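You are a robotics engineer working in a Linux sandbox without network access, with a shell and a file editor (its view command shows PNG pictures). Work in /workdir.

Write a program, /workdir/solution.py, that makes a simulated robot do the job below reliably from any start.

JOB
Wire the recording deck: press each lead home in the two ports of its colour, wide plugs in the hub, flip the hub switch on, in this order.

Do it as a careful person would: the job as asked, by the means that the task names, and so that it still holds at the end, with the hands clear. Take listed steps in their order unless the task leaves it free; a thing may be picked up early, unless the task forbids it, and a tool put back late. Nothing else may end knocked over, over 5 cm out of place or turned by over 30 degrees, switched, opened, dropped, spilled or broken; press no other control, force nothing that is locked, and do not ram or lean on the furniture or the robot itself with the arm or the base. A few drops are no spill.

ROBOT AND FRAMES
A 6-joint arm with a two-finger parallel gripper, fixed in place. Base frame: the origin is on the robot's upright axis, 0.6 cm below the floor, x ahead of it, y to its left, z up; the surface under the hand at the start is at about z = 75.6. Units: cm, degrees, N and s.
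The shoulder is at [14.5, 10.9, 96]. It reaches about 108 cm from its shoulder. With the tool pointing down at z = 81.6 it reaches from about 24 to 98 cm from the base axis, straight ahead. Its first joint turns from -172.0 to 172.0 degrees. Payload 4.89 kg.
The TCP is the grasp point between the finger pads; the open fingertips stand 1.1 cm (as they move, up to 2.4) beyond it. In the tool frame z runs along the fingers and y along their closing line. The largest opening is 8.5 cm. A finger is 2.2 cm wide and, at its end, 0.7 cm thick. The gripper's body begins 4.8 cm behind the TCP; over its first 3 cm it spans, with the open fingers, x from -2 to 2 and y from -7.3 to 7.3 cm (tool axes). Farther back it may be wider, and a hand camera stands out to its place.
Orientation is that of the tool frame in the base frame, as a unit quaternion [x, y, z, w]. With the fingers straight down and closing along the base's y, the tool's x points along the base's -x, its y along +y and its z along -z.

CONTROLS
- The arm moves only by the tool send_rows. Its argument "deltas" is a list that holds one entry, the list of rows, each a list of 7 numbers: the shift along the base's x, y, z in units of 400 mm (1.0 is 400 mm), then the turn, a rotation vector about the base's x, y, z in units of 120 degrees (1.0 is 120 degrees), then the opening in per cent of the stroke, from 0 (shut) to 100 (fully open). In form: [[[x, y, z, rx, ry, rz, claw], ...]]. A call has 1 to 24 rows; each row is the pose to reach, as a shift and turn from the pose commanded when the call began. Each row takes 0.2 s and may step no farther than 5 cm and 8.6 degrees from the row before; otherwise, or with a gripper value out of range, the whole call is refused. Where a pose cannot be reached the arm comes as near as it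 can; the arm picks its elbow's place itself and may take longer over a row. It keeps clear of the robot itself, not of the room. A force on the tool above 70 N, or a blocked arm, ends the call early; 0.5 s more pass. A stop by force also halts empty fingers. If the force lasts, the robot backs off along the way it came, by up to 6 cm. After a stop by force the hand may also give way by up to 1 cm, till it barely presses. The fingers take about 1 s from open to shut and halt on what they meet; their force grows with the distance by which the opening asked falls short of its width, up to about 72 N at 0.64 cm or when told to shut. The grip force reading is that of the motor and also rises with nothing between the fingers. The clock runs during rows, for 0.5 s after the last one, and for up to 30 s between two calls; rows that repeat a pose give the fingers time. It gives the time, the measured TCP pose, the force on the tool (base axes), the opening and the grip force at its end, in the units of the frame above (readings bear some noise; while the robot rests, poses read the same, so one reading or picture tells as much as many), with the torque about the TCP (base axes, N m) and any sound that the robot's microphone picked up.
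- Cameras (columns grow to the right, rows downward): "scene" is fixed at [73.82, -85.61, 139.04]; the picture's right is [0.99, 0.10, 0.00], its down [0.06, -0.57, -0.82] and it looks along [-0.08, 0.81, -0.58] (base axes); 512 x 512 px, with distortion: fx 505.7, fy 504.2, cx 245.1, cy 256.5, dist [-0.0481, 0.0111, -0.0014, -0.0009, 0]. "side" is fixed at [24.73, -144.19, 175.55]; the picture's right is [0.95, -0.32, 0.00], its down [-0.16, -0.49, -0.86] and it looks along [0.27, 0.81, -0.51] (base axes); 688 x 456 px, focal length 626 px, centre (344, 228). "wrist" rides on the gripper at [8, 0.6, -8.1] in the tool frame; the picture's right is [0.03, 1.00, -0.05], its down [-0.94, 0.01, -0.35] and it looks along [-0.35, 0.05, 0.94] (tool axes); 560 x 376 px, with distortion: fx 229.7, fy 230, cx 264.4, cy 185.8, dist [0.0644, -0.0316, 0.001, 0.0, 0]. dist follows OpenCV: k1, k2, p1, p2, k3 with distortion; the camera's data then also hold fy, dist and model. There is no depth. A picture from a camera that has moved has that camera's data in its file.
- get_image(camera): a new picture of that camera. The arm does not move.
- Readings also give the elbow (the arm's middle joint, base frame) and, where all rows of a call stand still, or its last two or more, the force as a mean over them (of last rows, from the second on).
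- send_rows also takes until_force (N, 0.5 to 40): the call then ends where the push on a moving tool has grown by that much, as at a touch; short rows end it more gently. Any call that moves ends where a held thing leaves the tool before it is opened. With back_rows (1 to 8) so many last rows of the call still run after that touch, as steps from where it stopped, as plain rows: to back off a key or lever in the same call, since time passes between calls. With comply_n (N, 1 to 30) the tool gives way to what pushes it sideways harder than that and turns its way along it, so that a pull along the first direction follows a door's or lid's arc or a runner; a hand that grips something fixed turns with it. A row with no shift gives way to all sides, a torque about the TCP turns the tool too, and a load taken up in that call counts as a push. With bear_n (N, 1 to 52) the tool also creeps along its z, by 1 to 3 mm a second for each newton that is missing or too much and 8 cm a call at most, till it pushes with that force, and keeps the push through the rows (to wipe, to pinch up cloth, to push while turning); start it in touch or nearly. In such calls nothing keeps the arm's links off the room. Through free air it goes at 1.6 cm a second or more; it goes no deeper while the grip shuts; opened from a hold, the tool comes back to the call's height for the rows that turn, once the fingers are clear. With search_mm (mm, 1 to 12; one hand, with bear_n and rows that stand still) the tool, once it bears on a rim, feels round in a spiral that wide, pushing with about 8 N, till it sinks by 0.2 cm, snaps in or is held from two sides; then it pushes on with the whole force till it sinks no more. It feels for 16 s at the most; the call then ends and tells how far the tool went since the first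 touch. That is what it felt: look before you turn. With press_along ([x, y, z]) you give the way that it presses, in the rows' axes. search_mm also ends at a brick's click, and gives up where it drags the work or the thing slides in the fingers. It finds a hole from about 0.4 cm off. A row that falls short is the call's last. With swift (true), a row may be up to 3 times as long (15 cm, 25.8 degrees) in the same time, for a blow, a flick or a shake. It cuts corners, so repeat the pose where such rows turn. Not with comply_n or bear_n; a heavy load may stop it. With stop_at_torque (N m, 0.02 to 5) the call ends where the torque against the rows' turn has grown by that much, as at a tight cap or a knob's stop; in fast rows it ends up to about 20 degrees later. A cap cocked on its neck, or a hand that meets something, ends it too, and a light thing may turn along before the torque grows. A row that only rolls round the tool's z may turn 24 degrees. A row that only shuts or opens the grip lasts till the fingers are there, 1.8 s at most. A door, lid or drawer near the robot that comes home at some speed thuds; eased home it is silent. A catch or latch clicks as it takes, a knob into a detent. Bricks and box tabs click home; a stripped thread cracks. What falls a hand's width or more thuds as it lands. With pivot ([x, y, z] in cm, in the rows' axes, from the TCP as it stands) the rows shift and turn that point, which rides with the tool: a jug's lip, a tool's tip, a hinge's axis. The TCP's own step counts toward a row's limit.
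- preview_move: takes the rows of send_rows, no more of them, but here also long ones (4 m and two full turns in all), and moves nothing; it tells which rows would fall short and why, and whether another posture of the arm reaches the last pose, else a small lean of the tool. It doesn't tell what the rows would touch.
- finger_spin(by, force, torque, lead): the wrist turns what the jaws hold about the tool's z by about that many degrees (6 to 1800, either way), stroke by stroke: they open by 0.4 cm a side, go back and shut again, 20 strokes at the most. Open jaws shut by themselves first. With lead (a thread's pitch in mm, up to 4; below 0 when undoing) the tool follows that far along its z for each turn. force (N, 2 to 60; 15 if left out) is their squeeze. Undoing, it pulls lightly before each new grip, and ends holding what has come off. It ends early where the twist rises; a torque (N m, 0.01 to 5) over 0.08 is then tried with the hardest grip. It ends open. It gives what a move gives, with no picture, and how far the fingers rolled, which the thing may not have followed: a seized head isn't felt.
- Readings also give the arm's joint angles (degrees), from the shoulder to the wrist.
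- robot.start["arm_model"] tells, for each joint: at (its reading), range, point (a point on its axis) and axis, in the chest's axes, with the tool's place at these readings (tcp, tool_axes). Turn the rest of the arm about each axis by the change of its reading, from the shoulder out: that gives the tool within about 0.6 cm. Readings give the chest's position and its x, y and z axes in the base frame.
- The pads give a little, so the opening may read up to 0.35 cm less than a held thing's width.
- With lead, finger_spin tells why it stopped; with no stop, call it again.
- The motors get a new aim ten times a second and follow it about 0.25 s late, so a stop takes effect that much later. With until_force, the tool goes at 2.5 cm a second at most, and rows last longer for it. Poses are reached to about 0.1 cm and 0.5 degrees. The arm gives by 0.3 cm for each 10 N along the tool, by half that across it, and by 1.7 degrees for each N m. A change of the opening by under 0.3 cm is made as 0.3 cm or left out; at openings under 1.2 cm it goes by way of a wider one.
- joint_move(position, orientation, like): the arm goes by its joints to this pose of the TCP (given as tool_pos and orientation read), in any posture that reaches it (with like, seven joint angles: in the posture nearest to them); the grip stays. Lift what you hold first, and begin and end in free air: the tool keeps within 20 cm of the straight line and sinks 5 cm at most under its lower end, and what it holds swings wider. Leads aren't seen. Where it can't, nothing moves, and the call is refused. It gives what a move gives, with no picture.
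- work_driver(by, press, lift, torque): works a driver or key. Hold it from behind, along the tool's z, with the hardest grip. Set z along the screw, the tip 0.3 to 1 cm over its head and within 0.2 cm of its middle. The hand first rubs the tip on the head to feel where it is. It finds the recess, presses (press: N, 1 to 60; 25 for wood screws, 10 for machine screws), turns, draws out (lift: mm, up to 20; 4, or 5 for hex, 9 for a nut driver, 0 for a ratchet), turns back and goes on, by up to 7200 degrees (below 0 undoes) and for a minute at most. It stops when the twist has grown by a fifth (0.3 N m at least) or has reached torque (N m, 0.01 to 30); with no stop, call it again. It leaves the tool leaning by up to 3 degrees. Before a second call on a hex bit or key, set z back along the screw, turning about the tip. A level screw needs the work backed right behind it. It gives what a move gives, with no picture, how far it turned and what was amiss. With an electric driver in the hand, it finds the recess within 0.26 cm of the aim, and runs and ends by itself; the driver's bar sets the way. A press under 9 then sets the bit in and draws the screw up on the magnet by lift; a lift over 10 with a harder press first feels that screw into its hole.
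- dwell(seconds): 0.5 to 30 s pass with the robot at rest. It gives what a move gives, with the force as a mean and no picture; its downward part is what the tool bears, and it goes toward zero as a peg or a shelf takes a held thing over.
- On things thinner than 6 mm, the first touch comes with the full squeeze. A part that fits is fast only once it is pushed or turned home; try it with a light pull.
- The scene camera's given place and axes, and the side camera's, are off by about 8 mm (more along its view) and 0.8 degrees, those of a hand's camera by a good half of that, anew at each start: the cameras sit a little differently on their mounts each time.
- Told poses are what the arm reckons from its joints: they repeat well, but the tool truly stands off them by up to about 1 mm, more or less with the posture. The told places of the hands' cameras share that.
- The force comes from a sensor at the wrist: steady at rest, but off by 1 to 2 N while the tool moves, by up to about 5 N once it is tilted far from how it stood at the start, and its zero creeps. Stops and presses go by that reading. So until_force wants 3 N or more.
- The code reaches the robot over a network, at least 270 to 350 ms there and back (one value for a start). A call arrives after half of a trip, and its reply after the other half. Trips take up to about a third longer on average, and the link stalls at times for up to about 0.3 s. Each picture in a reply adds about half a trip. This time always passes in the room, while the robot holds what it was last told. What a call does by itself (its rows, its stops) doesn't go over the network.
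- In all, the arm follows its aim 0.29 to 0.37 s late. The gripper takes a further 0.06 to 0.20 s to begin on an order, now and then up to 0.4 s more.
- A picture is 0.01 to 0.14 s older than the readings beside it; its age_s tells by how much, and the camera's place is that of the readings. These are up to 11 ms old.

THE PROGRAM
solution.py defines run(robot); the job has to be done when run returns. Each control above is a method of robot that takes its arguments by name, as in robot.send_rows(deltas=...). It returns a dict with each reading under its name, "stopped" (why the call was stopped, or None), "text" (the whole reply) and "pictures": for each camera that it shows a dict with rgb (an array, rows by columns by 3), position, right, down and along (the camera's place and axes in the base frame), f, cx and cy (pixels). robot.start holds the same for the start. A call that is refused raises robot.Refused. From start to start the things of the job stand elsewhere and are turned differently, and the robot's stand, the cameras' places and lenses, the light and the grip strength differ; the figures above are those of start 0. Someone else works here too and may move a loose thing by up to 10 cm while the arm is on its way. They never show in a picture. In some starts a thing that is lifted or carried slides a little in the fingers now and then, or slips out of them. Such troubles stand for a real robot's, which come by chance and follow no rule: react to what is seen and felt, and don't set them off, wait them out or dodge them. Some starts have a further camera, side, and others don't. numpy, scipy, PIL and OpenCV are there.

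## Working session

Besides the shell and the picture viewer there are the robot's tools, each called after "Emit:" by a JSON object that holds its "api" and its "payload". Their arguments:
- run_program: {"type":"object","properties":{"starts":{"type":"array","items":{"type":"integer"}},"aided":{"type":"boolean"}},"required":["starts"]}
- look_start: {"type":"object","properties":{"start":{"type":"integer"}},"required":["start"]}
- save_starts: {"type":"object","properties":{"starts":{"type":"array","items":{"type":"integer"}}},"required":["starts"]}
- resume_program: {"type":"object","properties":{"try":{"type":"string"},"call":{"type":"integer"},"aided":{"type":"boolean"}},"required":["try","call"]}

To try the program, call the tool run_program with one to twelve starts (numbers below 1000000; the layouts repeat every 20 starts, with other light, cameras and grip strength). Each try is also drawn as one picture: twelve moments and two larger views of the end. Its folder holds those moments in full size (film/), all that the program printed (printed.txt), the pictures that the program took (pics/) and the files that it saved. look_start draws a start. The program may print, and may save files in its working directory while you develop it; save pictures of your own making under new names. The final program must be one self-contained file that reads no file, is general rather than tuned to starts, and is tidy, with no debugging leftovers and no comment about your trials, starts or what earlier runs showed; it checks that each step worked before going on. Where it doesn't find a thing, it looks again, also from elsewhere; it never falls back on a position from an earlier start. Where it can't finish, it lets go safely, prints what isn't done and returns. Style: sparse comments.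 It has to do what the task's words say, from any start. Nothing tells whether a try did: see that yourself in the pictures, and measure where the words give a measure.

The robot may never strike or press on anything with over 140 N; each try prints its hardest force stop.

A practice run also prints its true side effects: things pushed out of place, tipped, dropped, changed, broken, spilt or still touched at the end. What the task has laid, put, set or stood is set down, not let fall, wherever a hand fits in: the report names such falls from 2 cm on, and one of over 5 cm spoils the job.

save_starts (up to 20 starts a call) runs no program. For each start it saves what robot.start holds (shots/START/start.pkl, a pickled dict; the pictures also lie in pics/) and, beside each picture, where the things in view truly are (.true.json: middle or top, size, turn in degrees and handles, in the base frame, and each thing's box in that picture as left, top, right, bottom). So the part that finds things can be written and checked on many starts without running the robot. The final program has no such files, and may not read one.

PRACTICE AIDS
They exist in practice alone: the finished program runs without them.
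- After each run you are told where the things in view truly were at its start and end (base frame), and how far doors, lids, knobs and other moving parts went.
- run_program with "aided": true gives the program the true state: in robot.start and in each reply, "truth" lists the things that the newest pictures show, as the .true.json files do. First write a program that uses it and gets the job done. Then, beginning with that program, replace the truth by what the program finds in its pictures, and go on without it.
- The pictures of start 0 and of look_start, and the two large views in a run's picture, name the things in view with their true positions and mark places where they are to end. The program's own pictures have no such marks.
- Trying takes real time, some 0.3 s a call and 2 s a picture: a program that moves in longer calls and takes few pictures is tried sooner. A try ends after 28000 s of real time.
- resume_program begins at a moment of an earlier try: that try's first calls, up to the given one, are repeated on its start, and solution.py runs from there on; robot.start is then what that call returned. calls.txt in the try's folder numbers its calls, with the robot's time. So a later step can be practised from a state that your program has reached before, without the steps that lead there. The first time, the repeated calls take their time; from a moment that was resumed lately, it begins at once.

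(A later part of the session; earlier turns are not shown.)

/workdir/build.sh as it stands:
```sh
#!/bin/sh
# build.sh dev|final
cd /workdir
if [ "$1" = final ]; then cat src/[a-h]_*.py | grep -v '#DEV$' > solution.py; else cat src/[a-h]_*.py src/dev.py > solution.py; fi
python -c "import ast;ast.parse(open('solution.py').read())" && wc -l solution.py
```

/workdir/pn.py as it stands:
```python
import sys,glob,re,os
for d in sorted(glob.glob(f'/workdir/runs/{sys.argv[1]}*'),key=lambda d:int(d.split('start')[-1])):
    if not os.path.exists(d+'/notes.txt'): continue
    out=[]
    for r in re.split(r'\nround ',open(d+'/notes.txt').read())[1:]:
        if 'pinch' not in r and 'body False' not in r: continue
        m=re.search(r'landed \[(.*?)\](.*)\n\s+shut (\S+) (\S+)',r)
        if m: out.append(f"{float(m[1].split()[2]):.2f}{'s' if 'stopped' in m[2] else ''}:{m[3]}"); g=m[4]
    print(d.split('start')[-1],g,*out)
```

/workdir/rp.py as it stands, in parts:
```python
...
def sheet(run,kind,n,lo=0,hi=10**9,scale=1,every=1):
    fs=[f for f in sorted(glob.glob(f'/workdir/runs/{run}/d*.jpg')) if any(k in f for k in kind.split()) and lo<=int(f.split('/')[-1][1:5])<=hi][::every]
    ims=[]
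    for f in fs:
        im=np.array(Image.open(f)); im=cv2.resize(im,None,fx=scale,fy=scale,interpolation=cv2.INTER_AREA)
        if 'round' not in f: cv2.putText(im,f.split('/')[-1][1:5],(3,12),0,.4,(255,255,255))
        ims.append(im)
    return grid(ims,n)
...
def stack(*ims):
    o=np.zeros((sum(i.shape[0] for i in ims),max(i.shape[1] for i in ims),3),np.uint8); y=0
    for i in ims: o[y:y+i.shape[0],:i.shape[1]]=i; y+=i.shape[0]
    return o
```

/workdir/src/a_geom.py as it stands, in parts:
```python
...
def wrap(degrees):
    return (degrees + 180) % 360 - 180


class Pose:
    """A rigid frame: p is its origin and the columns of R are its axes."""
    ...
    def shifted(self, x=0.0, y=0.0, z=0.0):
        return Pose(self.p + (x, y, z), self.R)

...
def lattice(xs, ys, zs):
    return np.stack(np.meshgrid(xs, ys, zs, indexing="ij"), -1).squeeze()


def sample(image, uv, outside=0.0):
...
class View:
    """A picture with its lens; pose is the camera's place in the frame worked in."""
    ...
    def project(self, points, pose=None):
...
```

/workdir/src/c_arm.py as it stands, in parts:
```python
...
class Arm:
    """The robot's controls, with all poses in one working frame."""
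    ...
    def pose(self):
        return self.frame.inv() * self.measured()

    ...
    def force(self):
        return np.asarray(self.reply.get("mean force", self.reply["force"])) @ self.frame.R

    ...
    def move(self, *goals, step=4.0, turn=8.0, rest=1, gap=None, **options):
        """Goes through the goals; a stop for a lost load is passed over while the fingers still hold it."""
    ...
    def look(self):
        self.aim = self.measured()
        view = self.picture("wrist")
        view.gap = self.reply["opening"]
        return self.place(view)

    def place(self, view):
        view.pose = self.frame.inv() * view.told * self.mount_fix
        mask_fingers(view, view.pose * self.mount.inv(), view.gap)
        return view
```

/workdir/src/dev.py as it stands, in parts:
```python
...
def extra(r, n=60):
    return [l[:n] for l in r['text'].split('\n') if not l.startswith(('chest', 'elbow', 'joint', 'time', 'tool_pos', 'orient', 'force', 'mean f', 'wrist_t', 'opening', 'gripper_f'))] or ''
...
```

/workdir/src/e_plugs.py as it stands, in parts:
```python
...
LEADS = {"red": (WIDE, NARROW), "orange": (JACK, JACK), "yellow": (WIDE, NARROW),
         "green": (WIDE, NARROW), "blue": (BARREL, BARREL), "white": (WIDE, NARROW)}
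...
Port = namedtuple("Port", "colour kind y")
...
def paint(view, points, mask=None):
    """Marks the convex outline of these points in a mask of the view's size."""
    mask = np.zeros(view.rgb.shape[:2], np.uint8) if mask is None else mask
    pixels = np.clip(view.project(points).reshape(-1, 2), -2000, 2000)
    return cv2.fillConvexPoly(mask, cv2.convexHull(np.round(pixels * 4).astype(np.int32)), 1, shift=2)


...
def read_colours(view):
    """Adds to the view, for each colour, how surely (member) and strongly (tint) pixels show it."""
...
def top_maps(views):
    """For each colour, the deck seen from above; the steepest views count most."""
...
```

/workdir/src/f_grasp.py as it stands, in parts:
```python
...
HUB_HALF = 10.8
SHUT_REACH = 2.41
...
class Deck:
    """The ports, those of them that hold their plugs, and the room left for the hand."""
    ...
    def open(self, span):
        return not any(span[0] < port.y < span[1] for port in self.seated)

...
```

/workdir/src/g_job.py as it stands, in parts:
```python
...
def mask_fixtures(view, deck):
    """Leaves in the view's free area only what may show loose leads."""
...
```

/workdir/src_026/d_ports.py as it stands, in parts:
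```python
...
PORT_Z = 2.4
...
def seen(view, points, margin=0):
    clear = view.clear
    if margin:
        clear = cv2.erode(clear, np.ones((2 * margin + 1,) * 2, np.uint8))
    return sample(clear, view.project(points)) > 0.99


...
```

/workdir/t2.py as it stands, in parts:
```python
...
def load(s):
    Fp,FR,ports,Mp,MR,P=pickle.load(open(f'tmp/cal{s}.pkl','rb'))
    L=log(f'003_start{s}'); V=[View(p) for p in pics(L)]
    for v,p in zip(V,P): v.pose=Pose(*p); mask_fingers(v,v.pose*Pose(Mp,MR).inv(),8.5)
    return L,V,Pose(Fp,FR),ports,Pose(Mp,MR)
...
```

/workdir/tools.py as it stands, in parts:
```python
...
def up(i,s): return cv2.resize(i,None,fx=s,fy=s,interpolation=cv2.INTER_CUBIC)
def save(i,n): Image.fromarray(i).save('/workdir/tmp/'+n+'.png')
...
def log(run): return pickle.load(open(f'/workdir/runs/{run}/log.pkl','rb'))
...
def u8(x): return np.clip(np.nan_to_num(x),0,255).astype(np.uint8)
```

```bash
cd /workdir && for s in src_015 src_018 src_026; do grep -h -A12 "def shut" $s/g_job.py; grep -n "self.shut(" $s/g_job.py; done; python pn.py 018; python pn.py 015; python - <<'E'
from tools import *
L=log('026_start7')
for i in list(range(47,56))+list(range(70,78)):
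    n,k,r=L[i]
    if 'opening' in r: print(i,r['tool_pos'],r['force'],r.get('mean force'),round(k['deltas'][0][-1][-1]*.0852,2),r['opening'],r['gripper_force'],(r['stopped'] or '')[:30])
E
```

```text
    def shut(self, gap):
        """Shuts the fingers, gently if a gap is asked; True if they hold something."""
        self.arm.move(gap=gap, rest=3)
        note('   shut', self.arm.reply['opening'], self.arm.reply['gripper_force'], extra(self.arm.reply)) #DEV
        if self.holding:
            return True
        self.release()
        return False

    @property
    def holding(self):
        return self.arm.reply["opening"] > self.arm.gap + 0.06 and self.arm.gap <= CORD_GAP

268:            if not self.shut(CORD_GAP):
396:        if self.descend(grasp.tool, grasp.gap + 0.05, leeway, grasp.landing) and self.shut(gap):
467:        return place if self.descend(tool, gap, 0.5) and self.shut(CORD_GAP) else None
0 71.9 0.02:0.2 0.01:0.24 0.03:0.24 0.02:0.24 0.04:0.08 0.02:0.24
1 28.2 0.01:0.24 0.03:0.28 0.05:0.28 0.02:0.32 -0.02:0.2 0.04:0.32 0.01:0.28
3 71.7 0.03:0.2 0.07:0.25 0.03:0.25 0.04:0.25 -0.02:0.25 0.05:0.11 -0.01:0.25
4 28.7 -0.03:0.32 0.09:0.25 -0.03:0.29 0.02:0.29 -0.04:0.29 0.00:0.25 -0.07:0.29 -0.05:0.29 -0.02:0.11 0.02:0.29 0.05:0.25 0.00:0.32 0.08:0.29
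7 96.8 0.06:0.04 0.05:0.04 0.03:0.2 0.01:0.2 -0.01:0.2 0.36s:0.0 0.01:0.12 -0.00:0.56 0.02:0.04 0.01:0.04 0.01:0.12 0.37s:0.12 0.04:0.24 0.06:0.2
8 72.2 -0.02:0.0 0.02:0.08 0.01:0.23 0.01:0.23 -0.04:0.23 0.06:0.23 0.10:0.21 -0.03:0.21
9 57.6 0.02:0.24 -0.02:0.24 0.01:0.28 0.01:0.24 0.06:0.24 0.00:0.56 0.06:0.24
13 60.2 0.05:0.24 0.04:0.24 0.02s:0.24 0.02:0.24 0.01:0.24 -0.00:0.24 0.01:0.24
0 70.4 0.01:0.2 0.08:0.24 0.08s:0.24 0.05:0.24 0.06:0.16 0.27s:0.08 0.10s:0.2
1 28.0 0.06:0.24 0.07:0.28 0.07:0.32 0.04:0.32 0.05:0.24
3 71.7 0.07:0.25 0.05:0.2 0.05:0.25 0.05:0.25 0.05:0.11 0.03:0.2 0.05:0.08 0.06:0.25 0.05:0.25 0.01:0.53 0.09s:0.25 0.11s:0.2
4 28.6 0.01:0.32 -0.01:0.21 0.00:0.29 0.00:0.29 0.01:0.25 0.03:0.29 0.03:0.32 0.00:0.29 0.05:0.29 0.04:0.21 0.06:0.29 0.02:0.21
5 29.2 0.07s:0.29 0.07s:0.19 0.07:0.29 0.06:0.29 0.05:0.29 0.08s:0.29 0.06s:0.32 0.07:0.32 0.08:0.67
6 31.6 0.07:0.3 0.06:0.27 0.03:0.27 0.04s:0.27 0.05:0.27 -0.08:0.19 0.02:0.23 0.06:0.3 0.08s:0.27 0.07:0.19 -0.05:0.15
7 97.0 0.11:0.0 0.03:0.2 -0.02:0.0 -0.02:0.0 -0.08:0.2 0.03:0.12 0.02s:0.2 0.17:0.08 0.05:0.2
8 78.3 -0.00:0.13 0.02:0.23 0.03:0.21 0.06:0.23 0.02:0.23 0.02:0.23 0.02:0.23 0.08:0.0 0.03:0.0 0.03:0.05 0.03:0.0 0.00:0.05
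48 [50.84, -19.19, 82.81] [-0.1, -0.6, 0.6] [-0.07, -0.63, 0.64] 2.1 2.08 0.3 
49 [50.84, -19.19, 78.5] [-0.1, 0.0, 0.9] None 2.1 2.08 0.0 
50 [50.83, -19.2, 77.3] [0.1, -0.3, 0.9] None 2.1 2.08 0.0 
51 [50.83, -19.2, 77.31] [0.0, -0.1, 0.8] [-0.02, -0.14, 0.79] 0.08 0.0 84.0 
52 [50.83, -19.2, 77.31] [-0.2, -0.2, 0.9] [-0.02, -0.17, 0.79] 1.3 1.28 0.0 
53 [50.83, -19.18, 81.86] [-0.1, -0.7, 0.0] None 1.3 1.28 0.1 
54 [50.82, -19.21, 86.29] [-0.6, -0.4, 0.6] None 4.5 4.48 0.0 
55 [74.35, -21.86, 87.66] [-0.5, -0.1, 0.2] [-0.18, -0.11, 0.37] 8.52 8.48 0.1 
71 [50.8, -19.46, 82.75] [0.1, -0.1, 0.5] [-0.02, -0.23, 0.38] 2.1 2.08 0.1 
72 [50.74, -19.47, 78.5] [-0.5, -0.5, 0.7] None 2.1 2.08 0.1 
73 [50.78, -19.51, 77.3] [0.2, -0.4, 1.0] None 2.1 2.08 0.4 
74 [50.78, -19.51, 77.32] [0.5, -0.4, 1.3] [0.15, -0.46, 1.14] 0.08 0.0 86.8 
75 [50.78, -19.51, 77.32] [0.0, -0.4, 1.0] [0.03, -0.43, 1.08] 1.3 1.28 0.4 
76 [50.78, -19.5, 81.83] [0.0, 0.0, 0.3] None 1.3 1.28 0.0 
77 [50.8, -19.51, 86.28] [0.3, -0.3, -0.2] None 4.5 4.48 0.0 
```

```bash
cd /workdir && cat > src/x16.py <<'E'
def experiment(job):
    arm = job.arm; here = arm.pose; ims = []
    def say(s): print(s, arm.reply['opening'], arm.reply['gripper_force'], arm.force.round(1), extra(arm.reply, 50))
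    def shot():
        v = arm.look(); q = v.project(arm.pose((0, 0, SHUT_REACH))); ims.append(cv2.getRectSubPix(np.uint8(v.rgb), (200, 200), (float(q[0]), float(q[1]))))
    for gap in (0, 0.12, 0.18, 0.25):
        arm.move(gap=gap, rest=3); say(f'shut {gap}')
        arm.move(rest=3); say('  rest')
        arm.move(here.shifted(z=5), step=1, rest=2); say('  up'); shot()
        arm.move(here, step=1); arm.move(gap=1.6, rest=3)
    arm.move(here.shifted(z=5), step=1)
    for gap in (0, 0.12, 0.18, 0.25):
        arm.move(gap=gap, rest=3); say(f'empty {gap}')
        arm.move(rest=3); say('  rest')
        if not gap: shot()
        arm.move(gap=1.6, rest=3)
    _Im.fromarray(np.hstack(ims)).save('e.png')
E
python mkres.py x16 1 026_start7:45
```

```text
1925 solution.py
```

Emit:
{"api": "resume_program", "payload": {"try": "026_start7", "call": 50}}

```text
start 7: the program ran to its end; ended at 159 s after 38 calls; force stops 0; side effects: none; picture: runs/037_start7/film.png
truly, at the start (base frame, cm): red lead middle [63.4, 5.6, 76.1]; wide red plug middle [75.0, 4.0, 76.1], turned -107.0 degrees; narrow red plug middle [72.7, 2.2, 76.1], turned -85.0 degrees; yellow lead middle [64.3, 35.6, 75.9]; wide yellow plug middle [73.7, 33.1, 76.1], turned -147.0 degrees; narrow yellow plug middle [73.6, 28.7, 76.1], turned -126.0 degrees; green lead middle [58.6, -19.6, 75.9]; wide green plug middle [69.3, -15.7, 76.1], turned -90.0 degrees; narrow green plug middle [68.4, -22.0, 76.1], turned -46.0 degrees; white lead middle [62.9, 10.0, 76.0]; wide white plug middle [73.9, 13.0, 76.1], turned -73.0 degrees; narrow white plug middle [73.2, 10.4, 76.1], turned -89.0 degrees; orange lead middle [59.4, -4.4, 75.9]; round orange plug middle [70.9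, -3.1, 76.2], turned -100.0 degrees; round orange plug middle [68.8, -9.4, 76.2], turned -138.0 degrees; blue lead middle [64.9, 17.5, 75.9]
truly, at the end (base frame, cm): red lead middle [63.4, 5.6, 76.1]; wide red plug middle [75.0, 4.0, 76.1], turned -107.0 degrees; narrow red plug middle [72.7, 2.2, 76.1], turned -85.0 degrees; yellow lead middle [64.3, 35.6, 75.9]; wide yellow plug middle [73.7, 33.1, 76.1], turned -147.0 degrees; narrow yellow plug middle [73.6, 28.7, 76.1], turned -126.0 degrees; green lead middle [57.9, -19.4, 75.9]; wide green plug middle [67.9, -13.6, 76.1], turned -89.0 degrees; narrow green plug middle [68.2, -22.2, 76.1], turned -44.0 degrees; white lead middle [62.9, 10.0, 76.0]; wide white plug middle [73.9, 13.0, 76.1], turned -73.0 degrees; narrow white plug middle [73.2, 10.4, 76.1], turned -89.0 degrees; orange lead middle [59.4, -4.4, 75.9]; round orange plug middle [70.9, -3.1, 76.2], turned -100.0 degrees; round orange plug middle [68.8, -9.4, 76.2], turned -138.0 degrees; blue lead middle [64.9, 17.5, 75.9]
shut 0 0.0 84.4 [-0.  -0.1  0.8] 
  rest 0.0 83.4 [-0.  -0.2  0.8] 
  up 0.0 83.1 [-0.2 -0.1  0.4] 
shut 0.12 0.04 96.5 [-0.2 -0.4  0.6] 
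  rest 0.04 95.8 [-0.2 -0.4  0.6] 
  up 0.04 96.5 [ 0.3 -0.1  0.4] 
shut 0.18 0.12 44.8 [0.  0.2 0.9] 
  rest 0.28 8.9 [0.1 0.2 0.9] 
  up 0.28 8.7 [-0.1 -0.2  0.5] 
shut 0.25 0.28 8.8 [-0.2 -0.   0.9] 
  rest 0.28 9.3 [-0.2 -0.   0.9] 
  up 0.28 8.9 [-0.2 -0.6  0.4] 
empty 0 0.0 76.6 [-0.6 -0.2 -0. ] 
  rest 0.0 76.3 [-0.6 -0.2 -0. ] 
empty 0.12 0.0 77.0 [-0.6 -0.2  0. ] 
  rest 0.0 76.8 [-0.6 -0.3  0. ] 
empty 0.18 0.2 0.1 [-0.6 -0.3  0. ] 
  rest 0.2 0.3 [-0.6 -0.3  0. ] 
empty 0.25 0.24 0.3 [-0.6 -0.3 -0. ] 
  rest 0.24 0.5 [-0.6 -0.3 -0. ]
```

View /workdir/runs/037_start7/e.png

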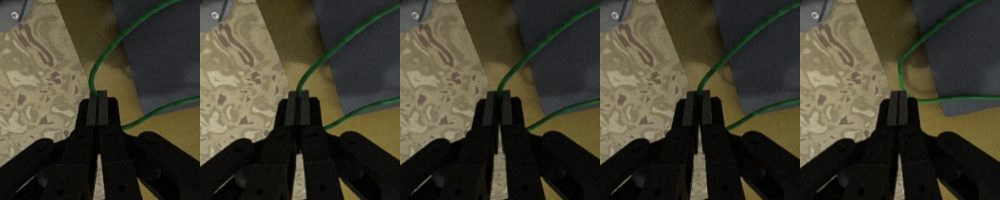

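```bash
cd /workdir && ./build.sh dev; ls runs/031_start1 | head -8; ls runs/031_start1/pics | head -3; ls runs/031_start0 | tail; python - <<'E'
from rp import *
save(stack(sheet('031_start1','round',2,100,160,1),sheet('031_start0','round',2,490,700,1),sheet('031_start0','grasp',5,490,700,1)),'a')
E
```

```text
1925 solution.py
cal.pkl
d0045_round.jpg
d0047_grasp.jpg
d0074_round.jpg
d0076_grasp.jpg
d0106_round.jpg
d0108_grasp.jpg
d0138_round.jpg
000_scene.json
000_scene.png
000_side.json
d0499_round.jpg
d0501_grasp.jpg
d0525_round.jpg
d0527_grasp.jpg
d0557_round.jpg
d0559_grasp.jpg
notes.txt
pics
printed.txt
solution.py
```

View /workdir/tmp/a.png

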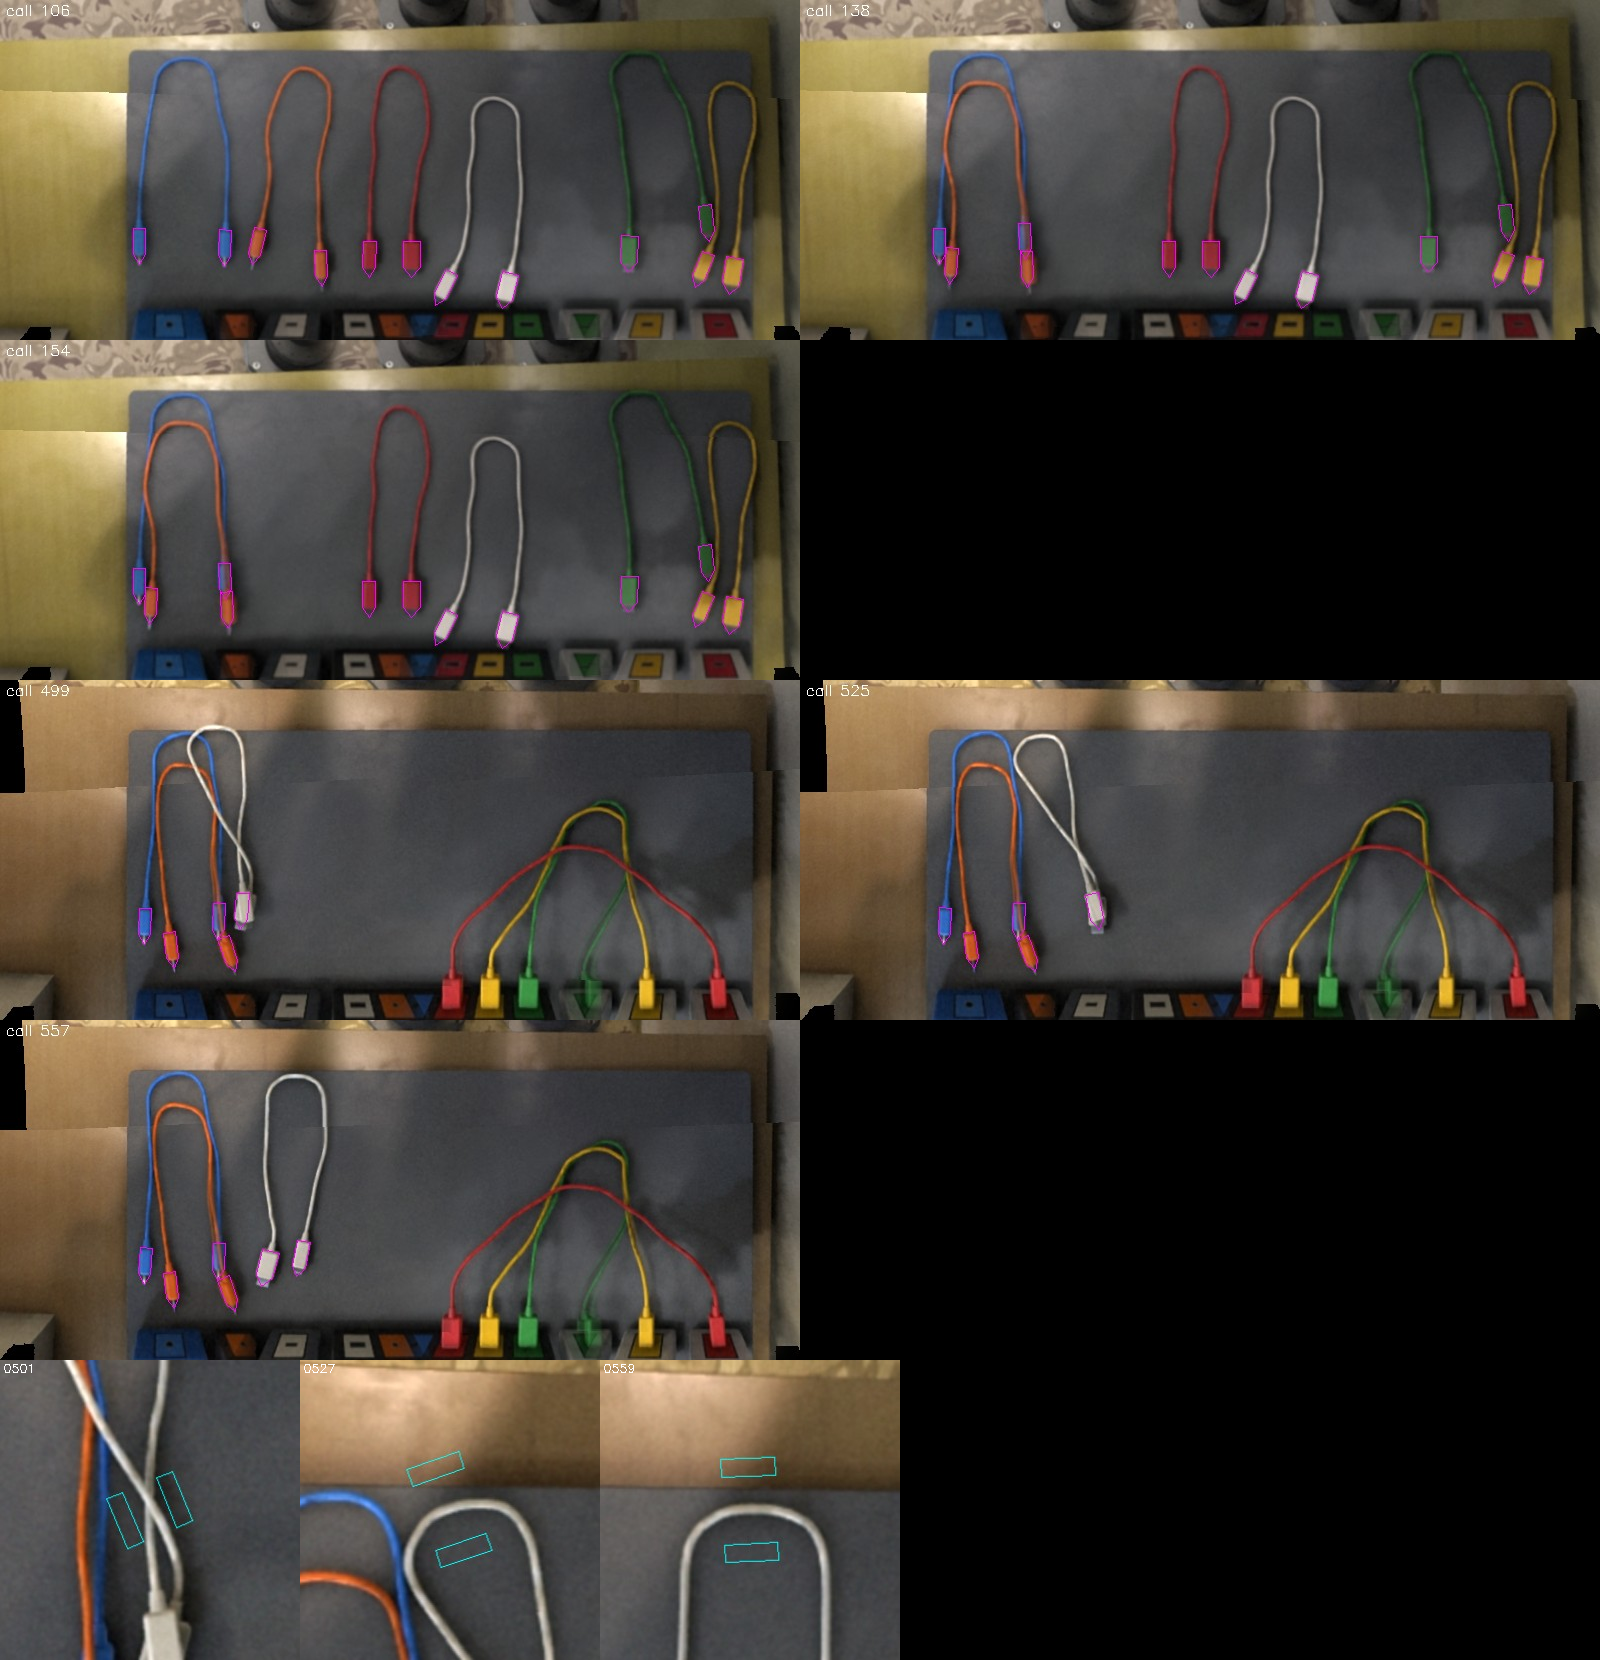

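```bash
cd /workdir && ls runs/031_start1/pics | wc -l; ls runs/031_start1/pics | sed -n 60,100p | tr '\n' ' '; cat runs/031_start1/pics/*_wrist.json | head -c 600; ls runs/031_start1 | grep -v jpg; sed -n 1,40p src/d_ports.py
```

```text
460
087_wrist.png 089_wrist.json 089_wrist.png 091_wrist.json 091_wrist.png 094_wrist.json 094_wrist.png 097_wrist.json 097_wrist.png 119_wrist.json 119_wrist.png 121_wrist.json 121_wrist.png 123_wrist.json 123_wrist.png 126_wrist.json 126_wrist.png 128_wrist.json 128_wrist.png 130_wrist.json 130_wrist.png 132_wrist.json 132_wrist.png 135_wrist.json 135_wrist.png 156_wrist.json 156_wrist.png 159_wrist.json 159_wrist.png 161_wrist.json 161_wrist.png 163_wrist.json 163_wrist.png 165_wrist.json 165_wrist.png 167_wrist.json 167_wrist.png 169_wrist.json 169_wrist.png 172_wrist.json 172_wrist.png {"position": [47.74, -15.88, 118.72], "right": [0.0206, 0.9993, -0.0301], "down": [0.9348, -0.0087, 0.355], "along": [0.3545, -0.0355, -0.9343], "f": 196.9, "cx": 285.1, "cy": 181.1, "fy": 197.1, "dist": [0.1, -0.0293, 0.0002, 0.0002, 0], "model": "radial", "age_s": 0.034}{"position": [47.74, -15.91, 118.71], "right": [0.0206, 0.9993, -0.0301], "down": [0.9348, -0.0087, 0.355], "along": [0.3545, -0.0354, -0.9344], "f": 196.9, "cx": 285.1, "cy": 181.1, "fy": 197.1, "dist": [0.1, -0.0293, 0.0002, 0.0002, 0], "model": "radial", "age_s": 0.016}{"position": [50.64, -25.78, 98.08], "right": [0.1261,cal.pkl
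notes.txt
pics
printed.txt
solution.py


LABEL_SIZE = (2.6, 2.8)
PORT_Z = 2.4
PORT_COUNT = 12
PAD_HALF = 1.1
PAD_THICK = 0.72


def tip_reach(gap):
    """How far the fingertips stand beyond the TCP at this opening."""
    return np.interp(gap, (0, 1.2, 2.6, 4.0, 6.0, STROKE), (2.42, 2.41, 2.34, 2.21, 1.87, 1.1))


def finger_boxes(gap):
    """The fingers as boxes (low corner, high corner) in the tool frame."""
    tip, half = tip_reach(gap), gap / 2
    one = np.array([[(-PAD_HALF, half, tip - 3.8), (PAD_HALF, half + PAD_THICK, tip)],
                    [(-0.8, half + 0.5, tip - 4.0), (0.8, half + 1.45, tip - 1.3)],
                    [(-1.95, half + 0.2, tip - 9.0), (1.95, half + 1.9, tip - 3.8)],
                    [(-1.4, half + 1.0, tip - 9.0), (1.4, half + 4.2, tip - 4.4)]])
    return np.concatenate([one, one * (1, -1, 1)])


def mask_fingers(view, tool, gap):
    clear = np.ones(view.rgb.shape[:2], np.uint8)
    for low, high in finger_boxes(gap):
        corners = view.project(tool(lattice(*zip(low, high)).reshape(-1, 3)))
        cv2.fillConvexPoly(clear, cv2.convexHull(np.round(corners).astype(np.int32)), 0)
    view.clear = clear.astype(np.float32)


def seen(view, points, margin=0):
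    clear = view.clear
    if margin:
        clear = cv2.erode(clear, np.ones((2 * margin + 1,) * 2, np.uint8))
    return sample(clear, view.project(points)) > 0.99


def label_response(view, face):
```

```bash
cd /workdir && cat >> rp.py <<'E'
def from_pics(run,call):
    """views of a round from the pics folder (no log needed)"""
    C=pickle.load(open(f'/workdir/runs/{run}/cal.pkl','rb')); arm=Arm.__new__(Arm); arm.latched=0; arm.mount_fix=Pose(*C['fix']); arm.told_mount=Pose(*C['told'])
    ports=[Port(k,LEADS[k][int(abs(y)>HUB_HALF)],y) for k,y in C['ports']]
    n,p,Rm,seated=[f for f in C['frames'] if f[0]==call][0]; arm.frame=Pose(p,Rm); deck=Deck(arm.frame,ports); deck.seated={ports[k] for k in seated}
    t=int(re.search(rf'call {call} t (\d+)',open(f'/workdir/runs/{run}/notes.txt').read())[1])
    fs=sorted([(int(os.path.basename(f).split('_')[0]),f) for f in glob.glob(f'/workdir/runs/{run}/pics/*_wrist.png')]); vs=[]
    for _,f in [x for x in fs if x[0]<=t+1][-7:]:
        v=View({**json.load(open(f[:-3]+'json')),'rgb':np.array(Image.open(f))[...,:3]}); v.gap=8.5; vs.append(arm.place(v))
    return arm,deck,vs
E
python - <<'E'
from rp import *
arm,deck,vs=from_pics('031_start1',138)
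vs=[mask_fixtures(read_colours(v),deck) for v in vs]; tops=top_maps(vs)
for name,(x0,x1,y0,y1) in dict(false=(-22,-8,-31,-21),true=(-24,-8,-8,0)).items():
    for v in vs:
        m=paint(v,lattice((x0,x1),(y0,y1),0.3).reshape(-1,3))>0; m&=v.member['red']>0.5
        if m.sum()>20:
            b=v.balanced[m]; r=b[:,1]/b[:,0]; core=cv2.erode(v.balanced[...,1]/v.balanced[...,0],np.ones((5,5)))[m]
            print(name,m.sum(),np.percentile(r,(5,25,50,75,95)),np.percentile(core,(5,25,50,75,95)),np.median(b,0))
v=vs[1]
save(stack(u8(np.dstack([tops['red'],tops['orange'],tops['blue']])*255),up(np.hstack([u8(v.rgb)[:,130:450],u8(np.dstack([v.member[c] for c in('red','orange','blue')])*255)[:,130:450]]),2)),'a')
E
```

```text
false 158 [0.45 0.54 0.57 0.6  0.69] [0.43 0.49 0.51 0.53 0.54] [1.46 0.83 0.74]
false 131 [0.4  0.49 0.56 0.6  0.68] [0.39 0.45 0.48 0.52 0.55] [1.32 0.77 0.71]
false 98 [0.47 0.53 0.55 0.59 0.67] [0.43 0.48 0.49 0.49 0.51] [1.2  0.68 0.59]
true 1772 [0.35 0.38 0.41 0.47 0.56] [0.33 0.36 0.36 0.37 0.39] [1.43 0.59 0.6 ]
true 1345 [0.37 0.4  0.45 0.51 0.61] [0.34 0.37 0.38 0.39 0.4 ] [1.51 0.68 0.7 ]
true 1693 [0.3  0.35 0.41 0.49 0.62] [0.26 0.3  0.32 0.34 0.37] [1.48 0.6  0.62]
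true 1417 [0.26 0.33 0.41 0.5  0.62] [0.21 0.26 0.29 0.32 0.4 ] [1.33 0.53 0.55]
true 736 [0.22 0.27 0.35 0.47 0.62] [0.17 0.2  0.22 0.25 0.32] [1.17 0.38 0.4 ]
true 2682 [0.27 0.31 0.38 0.46 0.6 ] [0.24 0.26 0.28 0.3  0.36] [1.43 0.52 0.53]
true 3535 [0.31 0.33 0.35 0.4  0.51] [0.29 0.31 0.32 0.33 0.36] [1.34 0.49 0.49]
```

View /workdir/tmp/a.png

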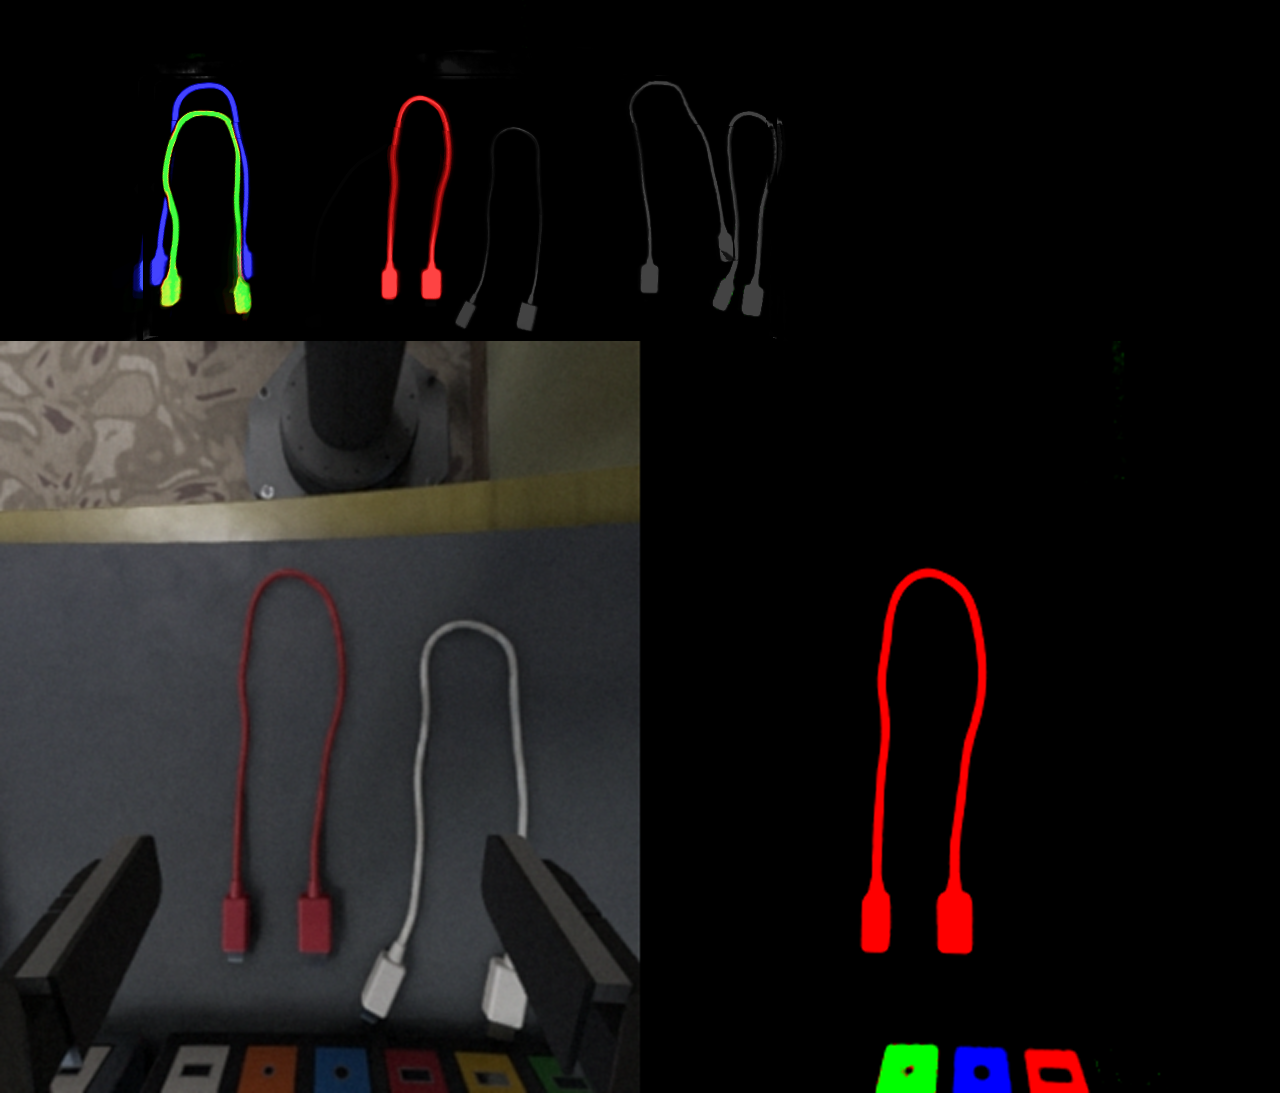

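```bash
cd /workdir && python - <<'E'
from rp import *
for run in sorted(glob.glob('runs/031*'))+['runs/026_start3','runs/026_start15','runs/018_start8','runs/018_start9','runs/018_start13']:
    run=run[5:]
    call=pickle.load(open(f'runs/{run}/cal.pkl','rb'))['frames'][0][0]
    arm,deck,vs=from_pics(run,call); H=[]
    for v in vs:
        read_colours(v); m=(paint(v,lattice((-25,-2),(-31,31),0).reshape(-1,3))>0)&(v.thin>0.8)&(v.member['white']<0.1)&(v.clear>0)
        H.append(((cv2.cvtColor(v.balanced,cv2.COLOR_RGB2HSV)[...,0]+60)%360-60)[m])
    H=np.concatenate(H)
    print(run,*[np.percentile(H[(H>a)&(H<b)],(1,10,50,90,99)).round(0).astype(int) for a,b in((-40,8),(8,33),(33,70))])
E
```

```text
031_start0 [-3 -1  1  3  4] [13 18 20 21 22] [41 42 44 45 46]
031_start1 [-7 -5 -3 -1  1] [12 14 17 19 23] [39 40 41 43 44]
031_start14 [-3  0  2  5  7] [18 19 21 24 26] [41 43 45 48 49]
031_start16 [-6 -4 -2  3  4] [15 17 18 22 24] [41 42 43 48 49]
031_start17 [3 4 5 8 8] [ 8 20 23 25 27] [43 45 47 49 49]
031_start18 [3 4 5 6 8] [ 9 10 20 26 28] [45 46 49 51 52]
031_start19 [-2  0  3  5  7] [16 19 21 23 32] [34 43 45 47 49]
031_start22 [1 2 6 8 8] [ 8  9 24 25 26] [43 45 47 49 50]
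031_start4 [3 5 6 8 8] [ 8  9 22 26 28] [40 45 47 48 49]
031_start7 [-2 -1  1  2  4] [16 18 20 21 22] [41 43 44 45 46]
026_start3 [-6 -4 -2  5  6] [14 16 17 22 24] [39 40 43 47 48]
026_start15 [0 1 2 7 8] [ 9 19 21 24 26] [42 43 45 47 48]
018_start8 [-4 -2  0  1  2] [13 17 20 21 22] [41 43 44 45 46]
018_start9 [2 4 6 7 8] [ 8 21 23 25 26] [43 45 47 49 50]
018_start13 [-1  0  1  3  3] [15 17 19 21 25] [42 43 45 46 46]
```

```bash
cd /workdir && python - <<'E'
from rp import *
for run in sorted(glob.glob('runs/031*'))+['runs/026_start3','runs/026_start15','runs/018_start8','runs/018_start9','runs/018_start13']:
    run=run[5:]
    call=pickle.load(open(f'runs/{run}/cal.pkl','rb'))['frames'][0][0]
    arm,deck,vs=from_pics(run,call); H=[]; out=[]
    for v in vs:
        read_colours(v); m=(paint(v,lattice((-25,-2),(-31,31),0).reshape(-1,3))>0)&(v.thin>0.8)&(v.member['white']<0.1)&(v.clear>0)
        H.append(((cv2.cvtColor(v.balanced,cv2.COLOR_RGB2HSV)[...,0]+60)%360-60)[m])
    H=np.concatenate(H)
    for c in('red','orange','yellow'):
      for p in deck.ports:
        if p.colour==c:
            place=np.array((0,p.y,PORT_Z)); spots = place + lattice(0, (-0.9, 0, 0.9), (-0.9, 0.9)).reshape(-1, 3)
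            w=sorted([v for v in vs if seen(v, spots, 4).all()],key=lambda v: np.linalg.norm(v.pose.p - place))
            if not w: out.append(np.nan); continue
            rgb = np.median([sample(v.balanced, v.project(spots)) for v in w[:3]], (0, 1))
            out.append(wrap(cv2.cvtColor(np.float32([[rgb]]), cv2.COLOR_RGB2HSV)[0, 0,0]))
    print(run,[int(np.median(H[(H>a)&(H<b)]).round()) for a,b in((-40,12),(12,33),(33,70))],np.array(out).round(0))
E
```

```text
031_start0 [1, 20, 44] [ 4.  6. nan 21. 44. 44.]
031_start1 [-2, 17, 41] [-4. -3. 18. 19. 41. 41.]
031_start14 [2, 21, 45] [ 9.  8. nan 26. 46. 47.]
031_start16 [-2, 18, 43] [ 7.  9. 25. 24. 43. 47.]
031_start17 [5, 23, 47] [ 7.  9. 26. 25. 47. 48.]
031_start18 [10, 25, 49] [ 9. 11. 26. 25. 49. 48.]
031_start19 [3, 21, 45] [ 0.  1. 19. 19. 42. 42.]
031_start22 [7, 24, 47] [10. 11. 25. 25. 46. 46.]
031_start4 [8, 25, 47] [ 8.  8. 26. 22. 45. 46.]
031_start7 [1, 20, 44] [ 7. 10. 26. 21. 46. 46.]
026_start3 [-2, 17, 43] [ 5.  6. nan 23. 44. 44.]
026_start15 [2, 21, 45] [-1.  1. 18. 19. 41. 42.]
018_start8 [0, 20, 44] [ 8.  9. nan 24. 48. 47.]
018_start9 [6, 23, 47] [ 3.  3. 22. 20. 45. 43.]
018_start13 [1, 19, 45] [ 3.  4. 22. 23. 46. 46.]
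```

```bash
cd /workdir && cp -r src src_031 && sed -n 40,212p src/d_ports.py
```

```text
def label_response(view, face):
    """How much each place of the face (1 mm cells, y by z) looks like the middle of a label."""
    uv = view.project(face)
    image = np.log(sample(view.rgb, uv) + 12)
    hy, hz = (int(round(5 * s)) for s in LABEL_SIZE)
    upright, level = cv2.blur(image, (2 * hz - 7, 1)), cv2.blur(image, (1, 2 * hy - 7))

    def ring(out):
        return np.array([np.roll(upright, s * (hy + out), 0) for s in (1, -1)]
                        + [np.roll(level, s * (hz + out), 1) for s in (1, -1)])

    inner = ring(-4)
    fill = inner.mean(0)
    drop = np.abs(fill - ring(1)).max(-1)
    uneven = np.abs(inner - fill).max(-1).mean(0)
    response = np.clip(0.5 * drop.min(0) + 0.5 * np.minimum(drop, 0.6).mean(0) - uneven, 0, 0.5)
    sight = face - view.pose.p
    facing = sight[..., 0] > 0.45 * np.linalg.norm(sight, axis=-1)
    clear = cv2.blur(sample(view.clear, uv), (2 * hz, 2 * hy)) > 0.97
    return np.where(clear & facing, response, np.nan)


def labels_on(views, plane):
    """The most label-like places in one level row on this plane, and their strengths."""
    face = plane(lattice(0, np.arange(-36, 36, 0.1), np.arange(-2.0, 6.8, 0.1)))
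    maps = np.array([label_response(v, face) for v in views])
    spread = np.array([cv2.GaussianBlur(np.nan_to_num(m), (0, 0), 1.5) for m in maps])
    mean = spread.sum(0) / np.maximum(np.isfinite(maps).sum(0), 2)
    row = np.argmax((mean ** 2).sum(0))
    line = mean[:, max(row - 2, 0):row + 3].max(1)
    line[:20] = line[-20:] = 0
    peaks = np.flatnonzero((line == ndimage.maximum_filter1d(line, 55)) & (line > 0.03))
    peaks = np.sort(peaks[np.argsort(-line[peaks])[:PORT_COUNT]])
    return face[peaks, row], line[peaks]


def find_labels(views):
    """The clearest labels, from the plane on which all the views agree."""
    def trial(x, yaw):
        places, strengths = labels_on(views, Pose((x, 0, 0), rot("z", yaw)))
        return strengths.sum(), x, yaw, places[strengths > 0.4 * strengths.max(initial=0)]

    best = max((trial(x, 0) for x in np.arange(-5, 5.1, 1.0)), key=lambda t: t[0])
    for step in (0.8, 0.4):
        best = max((trial(best[1] + step * i, best[2] + 1.5 * step * j)
                    for i in (-1, 0, 1) for j in (-1, 0, 1)), key=lambda t: t[0])
    return best[3]


def label_sights(view, port):
    """Where a label's edges are mirror images: a list of (pixel, direction in which it holds)."""
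    sight = port - view.pose.p
    if sight[0] < 0.5 * np.linalg.norm(sight):
        return []
    face = port + lattice(0, np.arange(-30, 31) / 10, np.arange(-30, 31) / 10)
    response = cv2.GaussianBlur(np.nan_to_num(label_response(view, face)), (0, 0), 1)[17:-17, 17:-17]
    port = face[17:-17, 17:-17].reshape(-1, 3)[response.argmax()]
    if response.max() < 0.06 or not seen(view, port + lattice(0, (-1.7, 0, 1.7), (-1.8, 0, 1.8)), 6).all():
        return []
    middle, out, along = port.copy(), np.arange(-0.7, 0.701, 0.02), np.linspace(-0.9, 0.9, 19)
    clean = {}
    for reach in (10, 5, 3):
        for axis, half in ((1, LABEL_SIZE[0] / 2), (2, LABEL_SIZE[1] / 2)):
            slopes = []
            for side in (1, -1):
                points = np.zeros((len(out), len(along), 3))
                points[..., axis], points[..., 3 - axis] = side * (half + out[:, None]), along
                profile = sample(view.rgb, view.project(middle + points)).mean(1)
                slopes.append(ndimage.gaussian_filter1d(profile, 1.5, axis=0, order=1))
            window = np.exp(-0.5 * ((out[:, None] - 0.05) / 0.22) ** 4)
            shifts = np.arange(-reach, reach + 1)
            one = np.array([np.roll(slopes[0], -s, 0) * window for s in shifts])
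            two = np.array([np.roll(slopes[1], s, 0) * window for s in shifts])
            match = (one * two).sum((1, 2))
            likeness = match / np.sqrt((one ** 2).sum((1, 2)) * (two ** 2).sum((1, 2)) + 1e-9)
            k = int(np.clip(np.argmax(match), 1, len(shifts) - 2))
            a, b, c = match[k - 1:k + 2]
            middle[axis] += 0.02 * (shifts[k] + np.clip(0.5 * (a - c) / min(a - 2 * b + c, -1e-9), -1, 1))
            clean[axis] = likeness[k] > 0.87
    if not clean[1]:
        return []
    if not clean[2]:
        middle[2] = port[2]
    pixel = view.project(middle)
    lines = [view.project(middle + 0.1 * np.eye(3)[3 - axis]) - pixel for axis in clean if clean[axis]]
    return [(*pixel, *np.array([-line[1], line[0]]) / np.linalg.norm(line)) for line in lines]


def adjust(views, ports, fix):
    """Fits the ports and the error of the camera's mount to all sightings of the labels."""
    told = [v.pose * fix.inv() for v in views]
    sights = [np.array([(k, *sight) for k, port in enumerate(ports) for sight in label_sights(v, port)])
              .reshape(-1, 5) for v in views]
    which = [s[:, 0].astype(int) for s in sights]
    count = len(ports)

    def unpack(x):
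        row = Pose((x[6], 0, x[7]), rotvec((x[8], 0, x[9])))
        places = row(lattice(0, x[10:10 + count], PORT_Z))
        return Pose(x[:3], rotvec(x[3:6])), row, places, x[10 + count:].reshape(-1, 3)

    def misses(x):
        mount, _, places, wobble = unpack(x)
        return np.concatenate([
            ((v.project(places[k], (t * mount).shifted(*w)) - s[:, 1:3]) * s[:, 3:]).sum(1)
            for v, t, k, s, w in zip(views, told, which, sights, wobble)])

    def residuals(x):
        return np.concatenate([misses(x) / 0.15, x[:3] / 0.5, x[3:6] / 0.012, [x[8] / 0.003],
                               x[10:10 + count] - ports[:, 1], x[10 + count:] / 0.02])

    slope, x0 = np.polyfit(ports[:, 1], ports[:, 0], 1)
    start = np.r_[fix.p, Rotation.from_matrix(fix.R).as_rotvec(), x0, ports[:, 2].mean() - PORT_Z,
                  0, -slope, ports[:, 1], np.zeros(3 * len(views))]
    x = least_squares(residuals, start, loss="soft_l1", x_scale="jac", max_nfev=40).x
    fix, row, places, _ = unpack(x)
    sightings = np.bincount(np.concatenate(which)[abs(misses(x)) < 0.5], minlength=count) #DEV
    note('  adjust', fix.p, sightings, len(misses(x)) - sightings.sum(), np.median(abs(misses(x))).round(3), abs(unpack(x)[3]).max().round(2)) #DEV
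    return row, row.inv()(places), fix


def survey(arm):
    """Sets the arm's frame on the deck, calibrates its camera and returns the ports and views."""
    def tour(stations):
        for x, y, z, *angles in stations:
            arm.move(Pose((x, y, z), attitude(*angles)), rest=2)
            views.append(arm.look())

    def refine(ports):
        if len(ports) < 4:
            return ports
        row, ports, arm.mount_fix = adjust(views, ports, arm.mount_fix)
        arm.frame = arm.frame * row
        for view in views:
            arm.place(view)
        return ports

    views = []
    tour([(-16, y, 17, 0, 20) for y in (-16, 0, 16)])
    ports = refine(find_labels(views))
    if len(ports) < 4:
        return ports, views
    tour([(-7, 20, 8, 0, 12), (-7, 20, 7, 25, 28), (-8, 12, 9, -25, 25, 15), (-7, 8, 7, 0, 12),
          (-7, 0, 7, 35, 25), (-8, -2, 9, -35, 25, -20), (-7, -8, 7, 0, 12), (-8, -14, 9, 30, 25, 20),
          (-8, -24, 8, -25, 25), (-7, -24, 8, 0, 12)])
    refine(refine(ports))
    return refine(labels_on(views[3:], Pose())[0]), views


def deck_shift(views, places):
    """How far the deck has slid from its frame, and how many sightings of its labels agree."""
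    xs, ys = np.arange(-4.5, 4.6, 0.3), np.arange(-35, 35, 0.1)
    faces = [lattice(x, ys, PORT_Z + np.arange(-18, 19) / 10) for x in xs]
    likeness = np.float32([sum(np.nan_to_num(label_response(view, face))[:, 16:21].max(1) for view in views)
                           for face in faces])
    trials = lattice(np.arange(-4, 4.1, 0.2), np.arange(-5, 5.1, 0.2), np.arange(-0.12, 0.121, 0.006)).reshape(-1, 3)
    spots = np.stack([(trials[:, 1:2] + places[:, 1] - ys[0]) / 0.1,
                      (trials[:, :1] - trials[:, 2:] * places[:, 1] - xs[0]) / 0.3], -1)
    guess = trials[sample(likeness, spots).sum(1).argmax()]

    def moved(x):
        return Pose((*x[:2], 0), rotvec((0, 0, x[2])))

    sights = [(view, place, np.array(sight)) for view in views for place in places
              for sight in label_sights(view, moved(guess)(place))]

    def residuals(x):
        misses = [(view.project(moved(x)(place)) - sight[:2]) @ sight[2:] for view, place, sight in sights]
        return np.r_[np.array(misses) / 0.2, (x - guess) / (0.3, 0.3, 0.015)]

    x = least_squares(residuals, guess, loss="cauchy", x_scale="jac").x
    note('  shift', guess * (1, 1, 27), x * (1, 1, 27), len(sights), (abs(residuals(x)[:-3]) < 2.5).sum()) #DEV
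    return moved(x), np.sum(abs(residuals(x)[:-3]) < 2.5)
```

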